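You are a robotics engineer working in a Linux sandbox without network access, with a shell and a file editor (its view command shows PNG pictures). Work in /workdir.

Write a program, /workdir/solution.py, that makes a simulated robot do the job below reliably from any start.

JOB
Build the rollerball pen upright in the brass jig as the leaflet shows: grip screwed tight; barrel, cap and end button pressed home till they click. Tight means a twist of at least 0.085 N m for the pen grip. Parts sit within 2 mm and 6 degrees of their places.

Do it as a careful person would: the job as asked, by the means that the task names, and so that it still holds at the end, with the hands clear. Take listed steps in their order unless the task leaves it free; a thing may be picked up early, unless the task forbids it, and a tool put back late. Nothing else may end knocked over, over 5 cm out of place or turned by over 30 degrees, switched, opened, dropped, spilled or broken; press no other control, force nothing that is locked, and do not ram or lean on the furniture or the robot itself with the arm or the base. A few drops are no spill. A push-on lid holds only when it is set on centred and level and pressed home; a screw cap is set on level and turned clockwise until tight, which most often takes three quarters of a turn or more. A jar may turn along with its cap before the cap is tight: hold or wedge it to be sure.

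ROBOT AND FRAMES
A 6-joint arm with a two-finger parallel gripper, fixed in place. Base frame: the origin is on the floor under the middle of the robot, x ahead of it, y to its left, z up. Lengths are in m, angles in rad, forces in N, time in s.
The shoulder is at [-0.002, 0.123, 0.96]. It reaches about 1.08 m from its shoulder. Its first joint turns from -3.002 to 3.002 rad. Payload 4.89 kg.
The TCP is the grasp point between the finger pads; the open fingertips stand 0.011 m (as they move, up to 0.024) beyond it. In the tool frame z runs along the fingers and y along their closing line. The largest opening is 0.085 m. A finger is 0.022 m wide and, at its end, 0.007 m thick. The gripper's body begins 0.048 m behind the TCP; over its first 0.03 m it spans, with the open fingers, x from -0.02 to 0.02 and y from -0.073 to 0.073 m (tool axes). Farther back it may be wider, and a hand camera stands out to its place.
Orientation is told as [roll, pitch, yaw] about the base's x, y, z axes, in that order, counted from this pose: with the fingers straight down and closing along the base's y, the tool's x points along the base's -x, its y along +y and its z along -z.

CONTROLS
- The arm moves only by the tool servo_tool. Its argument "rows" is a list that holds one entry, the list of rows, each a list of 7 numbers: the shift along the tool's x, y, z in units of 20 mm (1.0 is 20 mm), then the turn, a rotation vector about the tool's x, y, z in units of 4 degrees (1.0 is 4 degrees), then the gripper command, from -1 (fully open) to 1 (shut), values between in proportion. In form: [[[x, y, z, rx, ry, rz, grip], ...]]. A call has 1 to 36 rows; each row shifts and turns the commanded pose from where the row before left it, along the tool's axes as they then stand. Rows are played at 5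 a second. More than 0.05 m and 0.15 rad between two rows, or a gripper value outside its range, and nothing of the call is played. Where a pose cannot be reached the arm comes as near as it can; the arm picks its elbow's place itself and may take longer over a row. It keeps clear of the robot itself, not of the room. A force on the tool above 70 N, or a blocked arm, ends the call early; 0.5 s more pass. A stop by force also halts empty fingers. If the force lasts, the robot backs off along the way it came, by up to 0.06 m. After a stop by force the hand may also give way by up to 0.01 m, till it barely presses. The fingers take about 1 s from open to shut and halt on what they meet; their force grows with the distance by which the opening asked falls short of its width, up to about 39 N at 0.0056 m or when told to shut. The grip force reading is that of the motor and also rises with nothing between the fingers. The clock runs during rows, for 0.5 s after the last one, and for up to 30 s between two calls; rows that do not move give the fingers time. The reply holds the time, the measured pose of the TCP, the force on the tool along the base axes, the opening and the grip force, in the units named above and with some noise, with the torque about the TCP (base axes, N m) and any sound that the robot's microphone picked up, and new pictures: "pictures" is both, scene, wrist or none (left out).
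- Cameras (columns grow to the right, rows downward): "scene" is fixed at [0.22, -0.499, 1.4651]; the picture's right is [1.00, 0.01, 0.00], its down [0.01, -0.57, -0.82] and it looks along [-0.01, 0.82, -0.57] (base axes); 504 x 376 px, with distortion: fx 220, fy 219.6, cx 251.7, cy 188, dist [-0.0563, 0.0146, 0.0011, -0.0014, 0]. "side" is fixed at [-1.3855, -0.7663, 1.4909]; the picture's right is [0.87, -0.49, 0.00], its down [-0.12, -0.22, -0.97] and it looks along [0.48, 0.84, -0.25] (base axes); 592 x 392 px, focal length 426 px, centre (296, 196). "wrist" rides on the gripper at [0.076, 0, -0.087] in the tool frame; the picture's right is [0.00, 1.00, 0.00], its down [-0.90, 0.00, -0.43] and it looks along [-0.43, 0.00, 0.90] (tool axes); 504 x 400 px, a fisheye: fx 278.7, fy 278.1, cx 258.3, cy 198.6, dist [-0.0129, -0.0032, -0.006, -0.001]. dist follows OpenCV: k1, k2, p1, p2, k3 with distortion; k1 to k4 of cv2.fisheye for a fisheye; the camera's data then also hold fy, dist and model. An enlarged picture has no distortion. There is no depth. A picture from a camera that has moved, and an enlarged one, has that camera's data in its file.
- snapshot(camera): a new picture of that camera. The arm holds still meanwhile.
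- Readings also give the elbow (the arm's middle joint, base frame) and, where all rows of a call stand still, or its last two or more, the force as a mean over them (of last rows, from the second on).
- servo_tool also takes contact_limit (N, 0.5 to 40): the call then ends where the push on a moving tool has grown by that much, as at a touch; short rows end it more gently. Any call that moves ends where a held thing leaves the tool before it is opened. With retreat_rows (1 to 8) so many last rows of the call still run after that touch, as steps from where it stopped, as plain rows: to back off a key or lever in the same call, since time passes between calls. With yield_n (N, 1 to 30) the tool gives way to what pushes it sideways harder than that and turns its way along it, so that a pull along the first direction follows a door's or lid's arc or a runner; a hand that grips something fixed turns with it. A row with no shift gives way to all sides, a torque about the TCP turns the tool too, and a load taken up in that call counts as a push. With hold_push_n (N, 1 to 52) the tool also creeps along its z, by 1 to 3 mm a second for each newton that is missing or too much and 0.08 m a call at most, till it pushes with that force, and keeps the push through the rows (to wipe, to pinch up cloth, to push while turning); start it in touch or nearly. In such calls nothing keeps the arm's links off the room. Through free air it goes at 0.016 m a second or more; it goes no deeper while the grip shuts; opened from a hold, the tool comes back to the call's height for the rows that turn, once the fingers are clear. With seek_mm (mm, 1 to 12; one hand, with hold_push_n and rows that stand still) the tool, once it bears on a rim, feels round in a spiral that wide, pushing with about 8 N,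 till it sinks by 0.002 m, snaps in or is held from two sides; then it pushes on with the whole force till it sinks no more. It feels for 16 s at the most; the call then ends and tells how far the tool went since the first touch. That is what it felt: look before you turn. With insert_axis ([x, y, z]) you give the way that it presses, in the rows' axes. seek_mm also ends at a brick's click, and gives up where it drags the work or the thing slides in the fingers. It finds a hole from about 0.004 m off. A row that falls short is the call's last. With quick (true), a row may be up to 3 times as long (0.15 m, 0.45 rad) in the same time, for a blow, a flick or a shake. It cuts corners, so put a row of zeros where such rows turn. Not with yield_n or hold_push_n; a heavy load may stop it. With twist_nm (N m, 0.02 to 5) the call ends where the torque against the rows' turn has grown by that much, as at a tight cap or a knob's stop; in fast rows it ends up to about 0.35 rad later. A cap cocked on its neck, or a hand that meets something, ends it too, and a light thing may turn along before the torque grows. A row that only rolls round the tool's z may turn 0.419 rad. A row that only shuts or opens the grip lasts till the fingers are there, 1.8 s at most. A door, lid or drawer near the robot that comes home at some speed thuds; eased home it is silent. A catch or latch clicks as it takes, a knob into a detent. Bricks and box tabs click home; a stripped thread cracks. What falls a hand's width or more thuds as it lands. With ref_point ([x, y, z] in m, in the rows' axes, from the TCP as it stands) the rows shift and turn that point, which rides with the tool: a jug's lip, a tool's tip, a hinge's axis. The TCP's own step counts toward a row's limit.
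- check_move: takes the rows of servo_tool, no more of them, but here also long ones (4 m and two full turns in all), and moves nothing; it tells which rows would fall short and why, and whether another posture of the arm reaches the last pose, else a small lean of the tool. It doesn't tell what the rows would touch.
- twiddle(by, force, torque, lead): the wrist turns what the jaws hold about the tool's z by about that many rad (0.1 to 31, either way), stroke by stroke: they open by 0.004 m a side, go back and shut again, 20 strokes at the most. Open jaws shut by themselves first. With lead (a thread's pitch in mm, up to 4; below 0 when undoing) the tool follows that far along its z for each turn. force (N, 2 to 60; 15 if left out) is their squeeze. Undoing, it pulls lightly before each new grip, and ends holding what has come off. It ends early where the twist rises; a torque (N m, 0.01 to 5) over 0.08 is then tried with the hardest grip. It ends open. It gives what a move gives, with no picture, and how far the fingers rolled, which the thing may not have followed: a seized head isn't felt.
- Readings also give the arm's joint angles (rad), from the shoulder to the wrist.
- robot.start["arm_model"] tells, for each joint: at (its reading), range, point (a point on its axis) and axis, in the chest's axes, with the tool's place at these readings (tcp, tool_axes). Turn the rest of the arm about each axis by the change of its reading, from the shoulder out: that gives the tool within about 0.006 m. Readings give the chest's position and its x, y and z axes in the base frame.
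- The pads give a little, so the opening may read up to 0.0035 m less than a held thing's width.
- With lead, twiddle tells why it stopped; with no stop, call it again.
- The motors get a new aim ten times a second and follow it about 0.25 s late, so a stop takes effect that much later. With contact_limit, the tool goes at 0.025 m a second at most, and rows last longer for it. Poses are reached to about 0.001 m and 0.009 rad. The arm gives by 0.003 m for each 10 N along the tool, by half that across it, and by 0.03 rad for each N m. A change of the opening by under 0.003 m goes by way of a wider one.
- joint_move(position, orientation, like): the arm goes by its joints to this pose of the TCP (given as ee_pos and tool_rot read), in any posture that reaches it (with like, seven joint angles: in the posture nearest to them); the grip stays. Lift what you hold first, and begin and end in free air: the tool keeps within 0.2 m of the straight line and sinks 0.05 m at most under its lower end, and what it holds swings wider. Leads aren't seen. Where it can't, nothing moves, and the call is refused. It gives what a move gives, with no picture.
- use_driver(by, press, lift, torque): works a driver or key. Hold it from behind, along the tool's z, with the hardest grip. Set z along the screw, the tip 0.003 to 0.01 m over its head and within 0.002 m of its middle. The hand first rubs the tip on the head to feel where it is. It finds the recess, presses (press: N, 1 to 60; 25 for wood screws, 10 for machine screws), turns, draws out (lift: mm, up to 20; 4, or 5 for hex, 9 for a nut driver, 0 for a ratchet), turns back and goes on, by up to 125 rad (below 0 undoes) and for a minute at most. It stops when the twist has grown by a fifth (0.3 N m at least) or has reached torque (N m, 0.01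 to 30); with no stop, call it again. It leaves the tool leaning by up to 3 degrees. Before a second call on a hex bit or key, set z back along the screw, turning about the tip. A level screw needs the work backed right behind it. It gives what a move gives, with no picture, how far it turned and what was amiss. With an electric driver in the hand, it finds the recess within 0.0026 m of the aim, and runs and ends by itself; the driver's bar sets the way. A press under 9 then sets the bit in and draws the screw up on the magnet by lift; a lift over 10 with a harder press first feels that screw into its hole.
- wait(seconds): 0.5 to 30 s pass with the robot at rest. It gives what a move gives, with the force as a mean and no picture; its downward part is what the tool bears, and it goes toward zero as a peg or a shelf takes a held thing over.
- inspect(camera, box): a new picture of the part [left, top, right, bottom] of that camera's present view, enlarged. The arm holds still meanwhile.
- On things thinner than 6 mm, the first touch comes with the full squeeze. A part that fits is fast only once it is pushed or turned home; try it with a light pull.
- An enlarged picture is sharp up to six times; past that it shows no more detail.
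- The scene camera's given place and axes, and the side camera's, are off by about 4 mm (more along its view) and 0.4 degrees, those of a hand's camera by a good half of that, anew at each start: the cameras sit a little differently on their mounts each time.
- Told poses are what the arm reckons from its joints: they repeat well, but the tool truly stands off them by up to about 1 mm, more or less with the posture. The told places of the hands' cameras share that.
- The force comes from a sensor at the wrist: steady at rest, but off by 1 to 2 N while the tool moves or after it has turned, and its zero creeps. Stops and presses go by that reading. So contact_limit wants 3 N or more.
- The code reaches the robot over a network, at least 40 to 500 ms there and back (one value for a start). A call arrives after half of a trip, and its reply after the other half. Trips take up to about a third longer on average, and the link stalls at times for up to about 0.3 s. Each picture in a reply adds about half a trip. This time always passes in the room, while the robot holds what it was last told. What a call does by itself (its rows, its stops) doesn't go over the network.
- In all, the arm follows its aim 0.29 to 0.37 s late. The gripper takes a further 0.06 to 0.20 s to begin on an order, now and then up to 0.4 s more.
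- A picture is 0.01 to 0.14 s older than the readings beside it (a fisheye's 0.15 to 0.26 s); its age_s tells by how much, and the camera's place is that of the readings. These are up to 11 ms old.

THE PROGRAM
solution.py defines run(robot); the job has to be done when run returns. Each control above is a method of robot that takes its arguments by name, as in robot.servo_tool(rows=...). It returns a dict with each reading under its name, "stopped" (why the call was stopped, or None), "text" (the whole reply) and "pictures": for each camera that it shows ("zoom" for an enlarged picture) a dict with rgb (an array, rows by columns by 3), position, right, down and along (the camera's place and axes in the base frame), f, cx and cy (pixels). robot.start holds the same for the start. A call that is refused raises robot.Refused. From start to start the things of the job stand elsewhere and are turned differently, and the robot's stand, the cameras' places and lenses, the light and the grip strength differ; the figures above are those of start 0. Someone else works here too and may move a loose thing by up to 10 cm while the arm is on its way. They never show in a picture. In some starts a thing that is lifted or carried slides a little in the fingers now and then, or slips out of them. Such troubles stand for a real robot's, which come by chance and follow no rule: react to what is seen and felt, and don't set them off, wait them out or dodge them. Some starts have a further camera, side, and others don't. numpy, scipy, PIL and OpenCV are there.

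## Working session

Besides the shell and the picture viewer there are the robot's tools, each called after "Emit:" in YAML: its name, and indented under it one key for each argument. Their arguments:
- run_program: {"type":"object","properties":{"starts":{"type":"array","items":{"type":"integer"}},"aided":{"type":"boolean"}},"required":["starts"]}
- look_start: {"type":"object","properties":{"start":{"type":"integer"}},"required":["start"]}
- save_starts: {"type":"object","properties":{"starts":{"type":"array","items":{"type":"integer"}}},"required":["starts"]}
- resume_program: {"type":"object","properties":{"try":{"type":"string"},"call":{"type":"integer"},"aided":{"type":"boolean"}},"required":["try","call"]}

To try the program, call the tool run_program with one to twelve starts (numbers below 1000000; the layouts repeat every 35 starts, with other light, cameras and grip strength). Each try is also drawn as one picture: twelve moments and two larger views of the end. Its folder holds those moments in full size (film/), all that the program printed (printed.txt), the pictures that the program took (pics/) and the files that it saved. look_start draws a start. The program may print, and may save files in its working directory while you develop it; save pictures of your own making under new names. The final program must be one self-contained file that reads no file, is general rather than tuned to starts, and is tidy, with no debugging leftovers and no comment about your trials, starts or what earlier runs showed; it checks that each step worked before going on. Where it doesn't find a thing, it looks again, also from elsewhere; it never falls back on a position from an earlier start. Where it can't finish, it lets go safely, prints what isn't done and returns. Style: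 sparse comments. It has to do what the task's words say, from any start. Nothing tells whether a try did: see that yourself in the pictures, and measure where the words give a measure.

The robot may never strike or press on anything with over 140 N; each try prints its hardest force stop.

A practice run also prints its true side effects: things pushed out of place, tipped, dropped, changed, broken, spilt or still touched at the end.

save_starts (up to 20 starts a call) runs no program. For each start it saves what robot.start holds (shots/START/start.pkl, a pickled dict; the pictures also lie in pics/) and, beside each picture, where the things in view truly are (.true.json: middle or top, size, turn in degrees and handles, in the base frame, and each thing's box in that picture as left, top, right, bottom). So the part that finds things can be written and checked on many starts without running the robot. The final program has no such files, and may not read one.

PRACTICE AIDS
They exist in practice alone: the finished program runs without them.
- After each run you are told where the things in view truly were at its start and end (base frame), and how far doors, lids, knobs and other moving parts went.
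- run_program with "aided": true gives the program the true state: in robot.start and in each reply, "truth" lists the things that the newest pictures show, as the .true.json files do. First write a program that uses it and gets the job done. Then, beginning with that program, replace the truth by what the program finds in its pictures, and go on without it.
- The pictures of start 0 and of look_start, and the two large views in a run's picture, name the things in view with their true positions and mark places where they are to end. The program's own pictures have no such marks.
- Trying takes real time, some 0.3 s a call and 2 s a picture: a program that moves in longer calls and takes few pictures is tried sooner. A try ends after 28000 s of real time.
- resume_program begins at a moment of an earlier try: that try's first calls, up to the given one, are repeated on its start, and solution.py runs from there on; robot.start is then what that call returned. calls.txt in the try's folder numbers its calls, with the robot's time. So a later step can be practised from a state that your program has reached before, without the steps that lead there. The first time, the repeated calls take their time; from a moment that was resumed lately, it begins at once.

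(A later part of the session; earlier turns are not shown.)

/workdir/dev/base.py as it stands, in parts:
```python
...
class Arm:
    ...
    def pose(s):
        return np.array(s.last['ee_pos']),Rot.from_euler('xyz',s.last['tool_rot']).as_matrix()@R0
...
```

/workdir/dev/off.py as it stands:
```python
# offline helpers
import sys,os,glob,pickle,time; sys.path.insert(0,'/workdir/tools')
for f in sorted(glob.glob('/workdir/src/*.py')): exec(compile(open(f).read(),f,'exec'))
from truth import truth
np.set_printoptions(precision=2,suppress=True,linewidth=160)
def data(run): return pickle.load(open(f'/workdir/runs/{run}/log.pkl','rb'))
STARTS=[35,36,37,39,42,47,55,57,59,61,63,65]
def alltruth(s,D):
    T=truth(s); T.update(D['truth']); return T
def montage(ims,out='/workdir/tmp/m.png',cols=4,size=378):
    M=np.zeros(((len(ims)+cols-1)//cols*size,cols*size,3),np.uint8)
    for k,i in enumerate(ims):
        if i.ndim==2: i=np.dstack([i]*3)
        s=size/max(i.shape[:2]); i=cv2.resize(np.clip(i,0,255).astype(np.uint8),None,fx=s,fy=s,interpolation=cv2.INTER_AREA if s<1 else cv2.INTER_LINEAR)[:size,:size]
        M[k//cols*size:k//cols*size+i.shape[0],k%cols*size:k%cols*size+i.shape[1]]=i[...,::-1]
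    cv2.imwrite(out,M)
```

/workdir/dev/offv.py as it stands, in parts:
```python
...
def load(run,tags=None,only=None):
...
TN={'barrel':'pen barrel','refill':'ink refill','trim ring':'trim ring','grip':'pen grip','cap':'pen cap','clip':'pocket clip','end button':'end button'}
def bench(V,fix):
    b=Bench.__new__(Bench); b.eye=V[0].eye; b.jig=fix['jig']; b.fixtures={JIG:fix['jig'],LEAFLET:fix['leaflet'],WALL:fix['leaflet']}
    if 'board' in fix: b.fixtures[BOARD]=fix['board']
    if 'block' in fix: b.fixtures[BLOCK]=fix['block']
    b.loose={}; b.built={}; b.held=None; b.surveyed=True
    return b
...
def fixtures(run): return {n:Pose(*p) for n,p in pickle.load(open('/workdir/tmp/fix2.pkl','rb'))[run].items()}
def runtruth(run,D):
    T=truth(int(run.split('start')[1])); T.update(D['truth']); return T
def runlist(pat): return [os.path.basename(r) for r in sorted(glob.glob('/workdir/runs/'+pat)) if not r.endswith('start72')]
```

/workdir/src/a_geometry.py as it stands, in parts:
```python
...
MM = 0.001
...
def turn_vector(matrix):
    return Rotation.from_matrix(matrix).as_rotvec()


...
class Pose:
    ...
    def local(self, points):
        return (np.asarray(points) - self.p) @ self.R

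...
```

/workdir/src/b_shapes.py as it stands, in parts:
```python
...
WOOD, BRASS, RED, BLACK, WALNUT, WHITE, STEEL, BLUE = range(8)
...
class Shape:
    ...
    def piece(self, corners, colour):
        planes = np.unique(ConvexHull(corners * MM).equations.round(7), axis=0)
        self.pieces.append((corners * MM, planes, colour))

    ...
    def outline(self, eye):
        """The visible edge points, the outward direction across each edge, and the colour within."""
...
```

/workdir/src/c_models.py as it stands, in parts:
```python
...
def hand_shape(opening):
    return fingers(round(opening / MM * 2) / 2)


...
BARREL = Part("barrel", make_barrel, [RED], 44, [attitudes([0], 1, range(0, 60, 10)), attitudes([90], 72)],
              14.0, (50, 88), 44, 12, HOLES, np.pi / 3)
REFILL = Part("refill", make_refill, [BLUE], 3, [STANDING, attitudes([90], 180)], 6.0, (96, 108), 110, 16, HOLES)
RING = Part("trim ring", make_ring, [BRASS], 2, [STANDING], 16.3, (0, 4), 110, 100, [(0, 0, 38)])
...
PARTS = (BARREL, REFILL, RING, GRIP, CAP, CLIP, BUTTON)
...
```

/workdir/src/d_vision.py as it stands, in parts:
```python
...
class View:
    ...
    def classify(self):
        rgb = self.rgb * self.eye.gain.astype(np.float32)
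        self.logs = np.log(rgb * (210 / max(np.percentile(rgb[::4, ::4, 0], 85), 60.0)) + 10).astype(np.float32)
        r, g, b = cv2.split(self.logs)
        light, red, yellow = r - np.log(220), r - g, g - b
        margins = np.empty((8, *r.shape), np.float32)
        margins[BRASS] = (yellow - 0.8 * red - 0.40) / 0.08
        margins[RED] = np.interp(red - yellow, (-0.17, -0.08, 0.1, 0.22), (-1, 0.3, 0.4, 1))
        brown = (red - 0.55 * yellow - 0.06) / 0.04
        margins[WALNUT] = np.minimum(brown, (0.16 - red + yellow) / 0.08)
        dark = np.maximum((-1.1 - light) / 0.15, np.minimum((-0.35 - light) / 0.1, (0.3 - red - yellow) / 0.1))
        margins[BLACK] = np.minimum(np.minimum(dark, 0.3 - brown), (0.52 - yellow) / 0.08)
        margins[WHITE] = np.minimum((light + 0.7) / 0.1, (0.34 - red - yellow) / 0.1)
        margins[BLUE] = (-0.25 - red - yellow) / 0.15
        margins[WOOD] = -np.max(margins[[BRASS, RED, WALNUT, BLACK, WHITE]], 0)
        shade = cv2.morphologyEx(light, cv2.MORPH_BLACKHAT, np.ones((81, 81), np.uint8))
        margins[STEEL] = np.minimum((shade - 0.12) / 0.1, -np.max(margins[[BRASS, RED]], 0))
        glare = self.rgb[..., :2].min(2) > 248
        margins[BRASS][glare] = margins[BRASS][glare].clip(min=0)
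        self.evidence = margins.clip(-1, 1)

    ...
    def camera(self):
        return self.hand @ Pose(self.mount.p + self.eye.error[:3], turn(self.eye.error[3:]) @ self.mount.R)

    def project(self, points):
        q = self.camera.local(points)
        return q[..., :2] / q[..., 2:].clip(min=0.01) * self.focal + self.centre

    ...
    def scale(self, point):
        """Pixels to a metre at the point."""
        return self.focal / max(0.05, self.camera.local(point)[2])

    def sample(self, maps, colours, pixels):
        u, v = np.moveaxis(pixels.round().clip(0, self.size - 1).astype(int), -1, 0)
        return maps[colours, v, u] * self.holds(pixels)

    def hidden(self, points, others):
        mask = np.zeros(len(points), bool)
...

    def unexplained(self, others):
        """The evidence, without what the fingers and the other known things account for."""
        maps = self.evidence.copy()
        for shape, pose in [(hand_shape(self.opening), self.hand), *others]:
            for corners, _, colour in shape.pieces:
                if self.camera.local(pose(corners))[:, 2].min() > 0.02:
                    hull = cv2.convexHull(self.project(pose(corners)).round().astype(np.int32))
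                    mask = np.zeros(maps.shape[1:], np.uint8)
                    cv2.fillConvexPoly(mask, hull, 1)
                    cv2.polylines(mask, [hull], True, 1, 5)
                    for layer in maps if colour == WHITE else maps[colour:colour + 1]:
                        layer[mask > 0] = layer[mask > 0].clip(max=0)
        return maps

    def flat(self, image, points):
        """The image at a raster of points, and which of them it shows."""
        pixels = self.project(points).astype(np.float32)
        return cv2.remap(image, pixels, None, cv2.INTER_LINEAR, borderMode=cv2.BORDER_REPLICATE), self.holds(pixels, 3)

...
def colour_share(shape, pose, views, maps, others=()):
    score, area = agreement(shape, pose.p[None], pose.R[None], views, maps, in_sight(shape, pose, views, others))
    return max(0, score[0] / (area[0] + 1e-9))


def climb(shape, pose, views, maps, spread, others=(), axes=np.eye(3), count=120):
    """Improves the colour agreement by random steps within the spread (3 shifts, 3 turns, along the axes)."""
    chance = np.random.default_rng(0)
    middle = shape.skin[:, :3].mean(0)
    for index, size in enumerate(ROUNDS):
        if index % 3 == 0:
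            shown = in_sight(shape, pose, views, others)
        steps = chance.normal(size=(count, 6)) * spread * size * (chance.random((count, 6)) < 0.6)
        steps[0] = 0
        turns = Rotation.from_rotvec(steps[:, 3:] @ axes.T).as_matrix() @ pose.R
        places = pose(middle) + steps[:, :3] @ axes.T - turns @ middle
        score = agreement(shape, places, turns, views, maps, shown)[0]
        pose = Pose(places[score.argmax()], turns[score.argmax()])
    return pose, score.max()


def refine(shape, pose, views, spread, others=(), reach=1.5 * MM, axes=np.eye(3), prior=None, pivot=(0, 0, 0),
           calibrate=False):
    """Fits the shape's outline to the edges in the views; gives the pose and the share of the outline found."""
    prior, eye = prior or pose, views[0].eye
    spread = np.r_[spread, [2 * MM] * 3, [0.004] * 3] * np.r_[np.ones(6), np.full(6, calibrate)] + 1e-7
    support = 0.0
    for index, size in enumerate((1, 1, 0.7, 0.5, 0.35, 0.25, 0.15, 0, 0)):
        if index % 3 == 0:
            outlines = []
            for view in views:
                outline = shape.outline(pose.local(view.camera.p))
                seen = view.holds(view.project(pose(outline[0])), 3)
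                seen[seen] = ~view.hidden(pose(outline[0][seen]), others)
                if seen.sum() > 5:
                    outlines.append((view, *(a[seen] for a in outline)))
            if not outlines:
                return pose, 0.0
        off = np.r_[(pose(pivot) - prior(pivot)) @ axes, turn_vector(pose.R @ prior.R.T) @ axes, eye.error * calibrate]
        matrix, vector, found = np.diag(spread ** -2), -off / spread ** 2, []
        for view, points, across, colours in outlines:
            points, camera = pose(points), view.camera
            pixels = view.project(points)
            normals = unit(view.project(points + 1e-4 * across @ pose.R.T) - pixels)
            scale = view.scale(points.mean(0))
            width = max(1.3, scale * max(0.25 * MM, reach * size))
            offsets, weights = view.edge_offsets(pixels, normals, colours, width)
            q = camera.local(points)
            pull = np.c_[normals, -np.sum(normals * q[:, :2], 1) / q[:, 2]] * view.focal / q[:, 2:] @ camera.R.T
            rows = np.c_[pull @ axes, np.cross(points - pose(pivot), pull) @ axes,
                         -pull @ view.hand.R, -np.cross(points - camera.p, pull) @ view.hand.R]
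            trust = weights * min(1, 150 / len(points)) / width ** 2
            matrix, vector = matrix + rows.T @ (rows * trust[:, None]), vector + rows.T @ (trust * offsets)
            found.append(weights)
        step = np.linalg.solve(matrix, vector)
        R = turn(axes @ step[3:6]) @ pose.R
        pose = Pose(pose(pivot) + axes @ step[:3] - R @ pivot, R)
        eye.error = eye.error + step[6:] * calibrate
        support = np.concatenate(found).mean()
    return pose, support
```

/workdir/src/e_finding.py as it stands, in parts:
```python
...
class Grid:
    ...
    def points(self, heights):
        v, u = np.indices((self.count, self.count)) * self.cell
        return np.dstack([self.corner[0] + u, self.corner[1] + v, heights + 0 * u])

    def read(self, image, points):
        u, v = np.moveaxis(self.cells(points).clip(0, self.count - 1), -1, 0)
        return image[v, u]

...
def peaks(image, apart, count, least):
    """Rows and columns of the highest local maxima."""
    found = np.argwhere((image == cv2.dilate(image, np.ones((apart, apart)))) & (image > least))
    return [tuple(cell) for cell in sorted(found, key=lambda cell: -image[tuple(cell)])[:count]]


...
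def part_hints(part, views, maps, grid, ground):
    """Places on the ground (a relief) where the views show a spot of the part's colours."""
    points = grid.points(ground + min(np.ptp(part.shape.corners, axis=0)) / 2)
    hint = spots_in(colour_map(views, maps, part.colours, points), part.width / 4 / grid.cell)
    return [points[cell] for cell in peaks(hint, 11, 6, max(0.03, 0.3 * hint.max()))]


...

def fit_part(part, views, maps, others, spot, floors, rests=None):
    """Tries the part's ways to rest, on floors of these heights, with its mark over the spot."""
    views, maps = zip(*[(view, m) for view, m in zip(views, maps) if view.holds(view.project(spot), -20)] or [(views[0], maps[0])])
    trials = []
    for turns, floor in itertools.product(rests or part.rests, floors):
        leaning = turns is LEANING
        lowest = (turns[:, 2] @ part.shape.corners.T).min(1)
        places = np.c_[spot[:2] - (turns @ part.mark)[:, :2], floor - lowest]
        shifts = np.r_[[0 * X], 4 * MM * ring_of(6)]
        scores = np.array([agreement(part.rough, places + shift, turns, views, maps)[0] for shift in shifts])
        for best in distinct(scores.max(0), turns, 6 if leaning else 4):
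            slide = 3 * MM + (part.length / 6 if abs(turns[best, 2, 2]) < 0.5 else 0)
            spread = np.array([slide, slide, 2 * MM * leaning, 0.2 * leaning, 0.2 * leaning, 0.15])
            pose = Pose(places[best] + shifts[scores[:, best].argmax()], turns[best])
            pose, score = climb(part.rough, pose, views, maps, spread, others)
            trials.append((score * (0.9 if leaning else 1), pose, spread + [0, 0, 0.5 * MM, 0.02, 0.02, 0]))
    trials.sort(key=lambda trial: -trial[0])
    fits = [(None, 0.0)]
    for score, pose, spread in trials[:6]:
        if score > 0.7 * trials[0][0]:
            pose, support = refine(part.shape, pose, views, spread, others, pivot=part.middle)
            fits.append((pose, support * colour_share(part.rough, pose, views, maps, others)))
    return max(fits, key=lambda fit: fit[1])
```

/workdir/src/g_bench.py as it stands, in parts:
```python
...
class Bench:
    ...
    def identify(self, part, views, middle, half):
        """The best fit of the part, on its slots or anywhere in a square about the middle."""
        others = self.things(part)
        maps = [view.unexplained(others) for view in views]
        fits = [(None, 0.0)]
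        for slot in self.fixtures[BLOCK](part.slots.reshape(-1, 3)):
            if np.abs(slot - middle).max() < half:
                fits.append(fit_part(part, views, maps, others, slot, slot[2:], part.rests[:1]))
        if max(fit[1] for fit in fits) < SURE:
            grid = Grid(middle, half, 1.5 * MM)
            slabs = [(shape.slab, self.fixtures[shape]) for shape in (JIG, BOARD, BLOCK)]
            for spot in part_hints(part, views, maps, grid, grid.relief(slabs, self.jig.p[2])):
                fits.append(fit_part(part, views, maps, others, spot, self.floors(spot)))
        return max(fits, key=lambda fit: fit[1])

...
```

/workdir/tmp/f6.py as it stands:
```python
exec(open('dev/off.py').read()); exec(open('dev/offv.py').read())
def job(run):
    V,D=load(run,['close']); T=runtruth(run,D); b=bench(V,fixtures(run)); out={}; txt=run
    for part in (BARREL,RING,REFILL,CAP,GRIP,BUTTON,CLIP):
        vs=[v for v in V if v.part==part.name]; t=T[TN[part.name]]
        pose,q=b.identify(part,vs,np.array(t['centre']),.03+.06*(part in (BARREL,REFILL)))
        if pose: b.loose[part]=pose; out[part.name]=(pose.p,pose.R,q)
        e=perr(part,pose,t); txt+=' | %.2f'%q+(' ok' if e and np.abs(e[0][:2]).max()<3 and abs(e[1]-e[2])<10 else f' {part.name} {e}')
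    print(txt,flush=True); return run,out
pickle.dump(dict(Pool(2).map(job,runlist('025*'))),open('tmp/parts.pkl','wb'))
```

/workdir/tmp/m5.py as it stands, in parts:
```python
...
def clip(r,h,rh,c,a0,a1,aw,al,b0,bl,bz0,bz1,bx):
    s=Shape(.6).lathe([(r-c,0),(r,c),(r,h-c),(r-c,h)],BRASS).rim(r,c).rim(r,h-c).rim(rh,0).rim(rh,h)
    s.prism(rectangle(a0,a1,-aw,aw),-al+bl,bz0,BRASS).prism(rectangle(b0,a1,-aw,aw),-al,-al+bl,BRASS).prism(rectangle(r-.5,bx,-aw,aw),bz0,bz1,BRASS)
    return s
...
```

View /workdir/tmp/m.png

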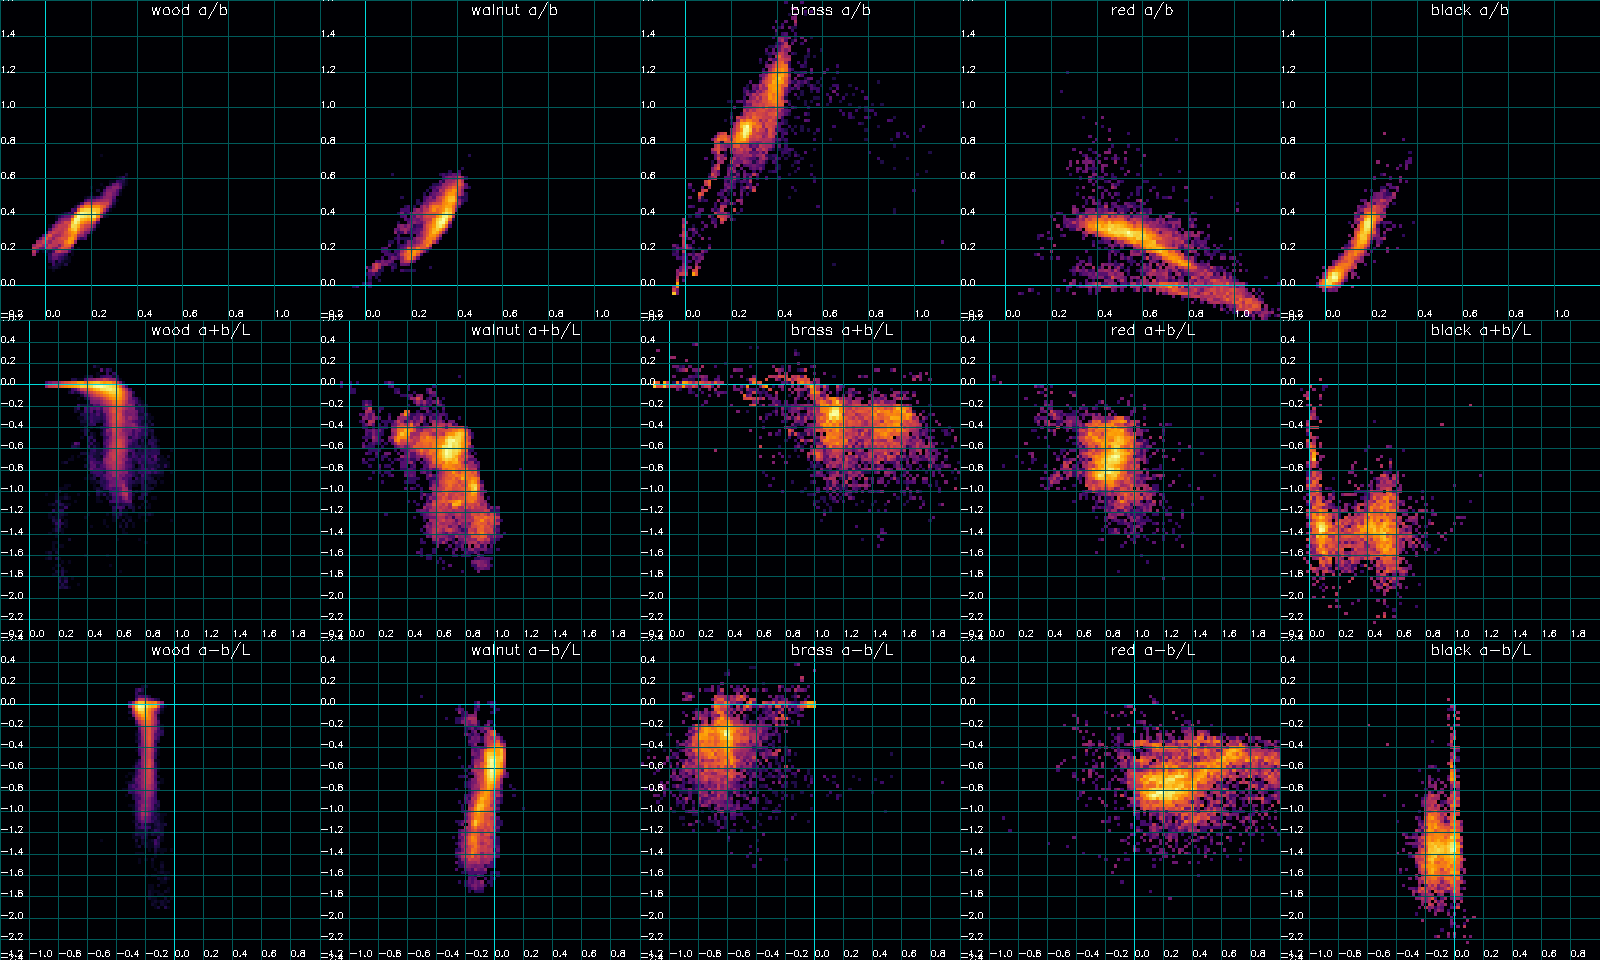

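```bash
cd /workdir && python3 - <<'E'
s=open('src/d_vision.py').read()
i=s.index('        margins[RED] = np.interp'); j=s.index('        self.evidence = margins')
s=s[:i]+'''        margins[RED] = np.minimum(np.interp(red - yellow, (-0.17, -0.08, 0.1, 0.22), (-1, 0.3, 0.4, 1)), (red - 0.23) / 0.06)
        margins[WALNUT] = np.minimum((red - 0.55 * yellow - 0.06) / 0.04, (0.16 - red + yellow) / 0.08)
        grey = np.minimum((-0.1 - light).clip(min=0) / 0.3, (0.26 - red - yellow) / 0.1)
        margins[BLACK] = np.maximum(np.min([(-1.0 - light) / 0.25, (0.29 - red) / 0.06, (0.56 - yellow) / 0.08], 0), grey)
        margins[WHITE] = np.minimum((light + 0.7) / 0.1, (0.34 - red - yellow) / 0.1)
        margins[BLUE] = (-0.25 - red - yellow) / 0.15
        margins[WOOD] = -np.max(margins[[BRASS, RED, WALNUT, BLACK, WHITE]], 0)
        shade = cv2.morphologyEx(light, cv2.MORPH_BLACKHAT, np.ones((81, 81), np.uint8))
        margins[STEEL] = np.minimum((shade - 0.12) / 0.1, np.minimum(-margins[BRASS], (0.16 - red + yellow) / 0.08))
        glare = (self.rgb[..., :2].min(2) > 248) | ((light > -0.15) & (red + yellow < 0.2))
        margins[BRASS][glare] = margins[BRASS][glare].clip(min=0)
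'''+s[j:]
i=s.index('    def unexplained('); j=s.index('    def flat(')
s=s[:i]+'''    def silhouette(self, solids, margin):
        """The pixels that convex solids cover, widened by so many pixels."""
        mask = np.zeros(self.size[::-1], np.uint8)
        for corners in solids:
            if self.camera.local(corners)[:, 2].min() > 0.02:
                hull = cv2.convexHull(self.project(corners).round().astype(np.int32))
                cv2.fillConvexPoly(mask, hull, 1)
                cv2.polylines(mask, [hull], True, 1, 2 * int(margin) + 1)
        return mask > 0

    def unexplained(self, others):
        """The evidence, without what the fingers and the other known things account for."""
        maps = self.evidence.copy()
        pieces = [(pose(corners), colour) for shape, pose in [(hand_shape(self.opening), self.hand), *others]
                  for corners, _, colour in shape.pieces]
        for colour, layers in ((WHITE, range(8)), (BRASS, [BRASS]), (RED, [RED]), (BLACK, [BLACK]), (WALNUT, [RED])):
            mask = self.silhouette([corners for corners, own in pieces if own == colour], 2)
            for layer in layers:
                maps[layer][mask] = maps[layer][mask] * (np.abs(maps[layer][mask] - 1) > (0.5 if colour == WALNUT else 0)) 
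        return maps

'''+s[j:]
s=s.replace('''maps[layer][mask] * (np.abs(maps[layer][mask] - 1) > (0.5 if colour == WALNUT else 0)) ''','''(maps[layer][mask] - 0.4) / 0.6 if colour == WALNUT else maps[layer][mask].clip(max=0)''')
s=s.replace('''        return maps

    def flat''','''        return maps.clip(min=-1)

    def flat''')
s=s.replace('''def climb(''','''def spill(shape, pose, views, maps, colours):
    """How much of these colours lies just outside the shape's outline."""
    solids, bands = [pose(piece[0]) for piece in shape.pieces], [np.zeros(1)]
    for view, evidence in zip(views, maps):
        inner, outer = (view.silhouette(solids, 1 + margin * view.scale(pose.p)) for margin in (0.6 * MM, 3 * MM))
        bands.append(evidence[colours][:, outer & ~inner].max(0))
    return np.mean(np.concatenate(bands) > 0.6)


def climb(''')
# growth parameter
s=s.replace('''    spread = np.r_[spread, [2 * MM] * 3, [0.004] * 3] * np.r_[np.ones(6), np.full(6, calibrate)] + 1e-7
''','''    spread = np.r_[spread, np.repeat([2 * MM, 0.004], 3) * calibrate, 0.15 * MM] + 1e-7
''')
s=s.replace('''        off = np.r_[(pose(pivot) - prior(pivot)) @ axes, turn_vector(pose.R @ prior.R.T) @ axes, eye.error * calibrate]
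''','''        off = np.r_[(pose(pivot) - prior(pivot)) @ axes, turn_vector(pose.R @ prior.R.T) @ axes, eye.error * calibrate, 0]
''')
s=s.replace('''-np.cross(points - camera.p, pull) @ view.hand.R]
            trust = weights * min(1, 150 / len(points)) / width ** 2''','''-np.cross(points - camera.p, pull) @ view.hand.R, np.full(len(q), scale)]
            trust = weights * min(1, 60 / len(points)) / width ** 2''')
s=s.replace('step[6:] * calibrate','step[6:12] * calibrate')
s=s.replace('''    """Fits the shape's outline to the edges in the views; gives the pose and the share of the outline found."""''','''    """Fits the shape's outline to the edges in the views; gives the pose and the share of the outline found.

    The unknowns are the pose (within its spread), the error of the camera's mount and a widening of the outline.
    """''')
open('src/d_vision.py','w').write(s)

s=open('src/e_finding.py').read()
s=s.replace('''            fits.append((pose, support * colour_share(part.rough, pose, views, maps, others)))
    return max(fits, key=lambda fit: fit[1])
''','''            fits.append((pose, support * likeness(part, pose, views, maps, others)))
    return max(fits, key=lambda fit: fit[1])
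''')
s=s.replace('''def fit_part(''','''def likeness(part, pose, views, maps, others):
    """How well the part's colours fill its outline, and no more than that."""
    return colour_share(part.rough, pose, views, maps, others) * (1 - spill(part.shape, pose, views, maps, part.colours)) ** 2


def fit_part(''')
s=s.replace('''    return [points[cell] for cell in peaks(hint, 11, 6, max(0.03, 0.3 * hint.max()))]''','''    return [(hint[cell], points[cell]) for cell in peaks(hint, 11, 6, max(0.02, 0.25 * hint.max()))]''')
open('src/e_finding.py','w').write(s)
s=open('src/g_bench.py').read()
s=s.replace("for spot in part_hints(","for _, spot in part_hints(")
open('src/g_bench.py','w').write(s)
E
cat > tmp/f7.py <<'E'
# confusion: every part model on every part's close views; and hint ranks in the scan views
exec(open('dev/off.py').read()); exec(open('dev/offv.py').read())
P=pickle.load(open('tmp/parts.pkl','rb'))
def job(run):
    V,D=load(run,['close']); T=runtruth(run,D); b=bench(V,fixtures(run)); M=np.zeros((7,7))
    for i,true in enumerate(PARTS):
        b.loose={p:Pose(*P[run][p.name][:2]) for p in (BARREL,REFILL,RING) if p is not true}
        vs=[v for v in V if v.part==true.name]; c=np.array(T[TN[true.name]]['centre'])
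        for j,part in enumerate(PARTS):
            if part is REFILL and true is not REFILL: continue
            keep=b.loose.pop(part,None); M[i,j]=b.identify(part,vs,c,.03+.06*(true in (BARREL,REFILL) and part is true))[1]
            if keep: b.loose[part]=keep
    return M
M=np.array(Pool(2).map(job,runlist('025*')))
print([p.name for p in PARTS]); print('true',[np.sort(M[:,i,i])[[0,1,6]] for i in range(7)]); print('max\n',M.max(0))
for i in range(7):
    for j in range(7):
        if i!=j and (M[:,i,j]>.7*M[:,i,i]).any(): print(PARTS[i].name,'as',PARTS[j].name,(M[:,i,j]/M[:,i,i]).round(2))
E
export OMP_NUM_THREADS=1 OPENBLAS_NUM_THREADS=1; python3 tmp/f6.py; time python3 tmp/f7.py
```

```text
025_start106 | 0.52 ok | 0.73 ok | 0.61 ok | 0.35 ok | 0.31 ok | 0.30 ok | 0.46 ok
025_start108 | 0.38 ok | 0.43 ok | 0.77 ok | 0.41 ok | 0.41 ok | 0.30 ok | 0.55 ok
025_start107 | 0.53 ok | 0.72 ok | 0.86 ok | 0.32 ok | 0.45 ok | 0.33 ok | 0.48 ok
025_start112 | 0.48 ok | 0.70 ok | 0.82 ok | 0.41 ok | 0.43 ok | 0.38 ok | 0.70 ok
025_start125 | 0.33 ok | 0.76 ok | 0.87 ok | 0.38 ok | 0.43 ok | 0.33 ok | 0.62 ok
025_start117 | 0.53 ok | 0.43 ok | 0.92 ok | 0.37 ok | 0.44 ok | 0.50 ok | 0.65 ok
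025_start127 | 0.46 ok | 0.77 ok | 0.88 ok | 0.34 ok | 0.41 ok | 0.35 ok | 0.71 ok
025_start119 | 0.51 ok | 0.13 ok | 0.85 ok | 0.33 ok | 0.46 ok | 0.27 ok | 0.46 ok
025_start129 | 0.48 ok | 0.77 trim ring (array([-1.2,  3. , -0.5]), 1, 0) | 0.92 ok | 0.45 ok | 0.47 ok | 0.36 ok | 0.63 ok
025_start135 | 0.52 ok | 0.76 ok | 0.85 ok | 0.44 ok | 0.46 ok | 0.35 ok | 0.52 ok
025_start131 | 0.41 ok | 0.63 ok | 0.84 ok | 0.41 ok | 0.45 ok | 0.33 ok | 0.49 ok
025_start137 | 0.47 ok | 0.44 ok | 0.92 ok | 0.36 ok | 0.47 ok | 0.25 ok | 0.41 ok
['barrel', 'refill', 'trim ring', 'grip', 'cap', 'clip', 'end button']
true [array([0.33, 0.38, 0.48]), array([0.61, 0.77, 0.86]), array([0.36, 0.43, 0.72]), array([0.31, 0.41, 0.45]), array([0.32, 0.33, 0.38]), array([0.41, 0.46, 0.55]), array([0.25, 0.27, 0.33])]
max
 [[0.53 0.   0.   0.01 0.05 0.   0.01]
 [0.   0.92 0.   0.01 0.   0.   0.03]
 [0.   0.   0.77 0.02 0.   0.25 0.06]
 [0.   0.   0.28 0.47 0.   0.12 0.12]
 [0.14 0.   0.   0.03 0.45 0.11 0.02]
 [0.   0.   0.23 0.19 0.   0.71 0.41]
 [0.31 0.   0.19 0.13 0.41 0.44 0.5 ]]
clip as end button [0.   0.16 0.   0.   0.   0.   0.   0.   0.65 0.   0.78 0.  ]
end button as barrel [0.   0.   0.   0.   0.   0.   0.   0.   0.   0.   0.   1.24]
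end button as cap [0.   0.   0.   0.   0.   0.   0.   0.   0.   0.   0.   1.66]
end button as clip [0.   0.   0.   0.   0.   0.   0.   0.   0.41 0.   1.27 0.  ]
real	1m37.981s
user	3m7.968s
sys	0m1.387s
```

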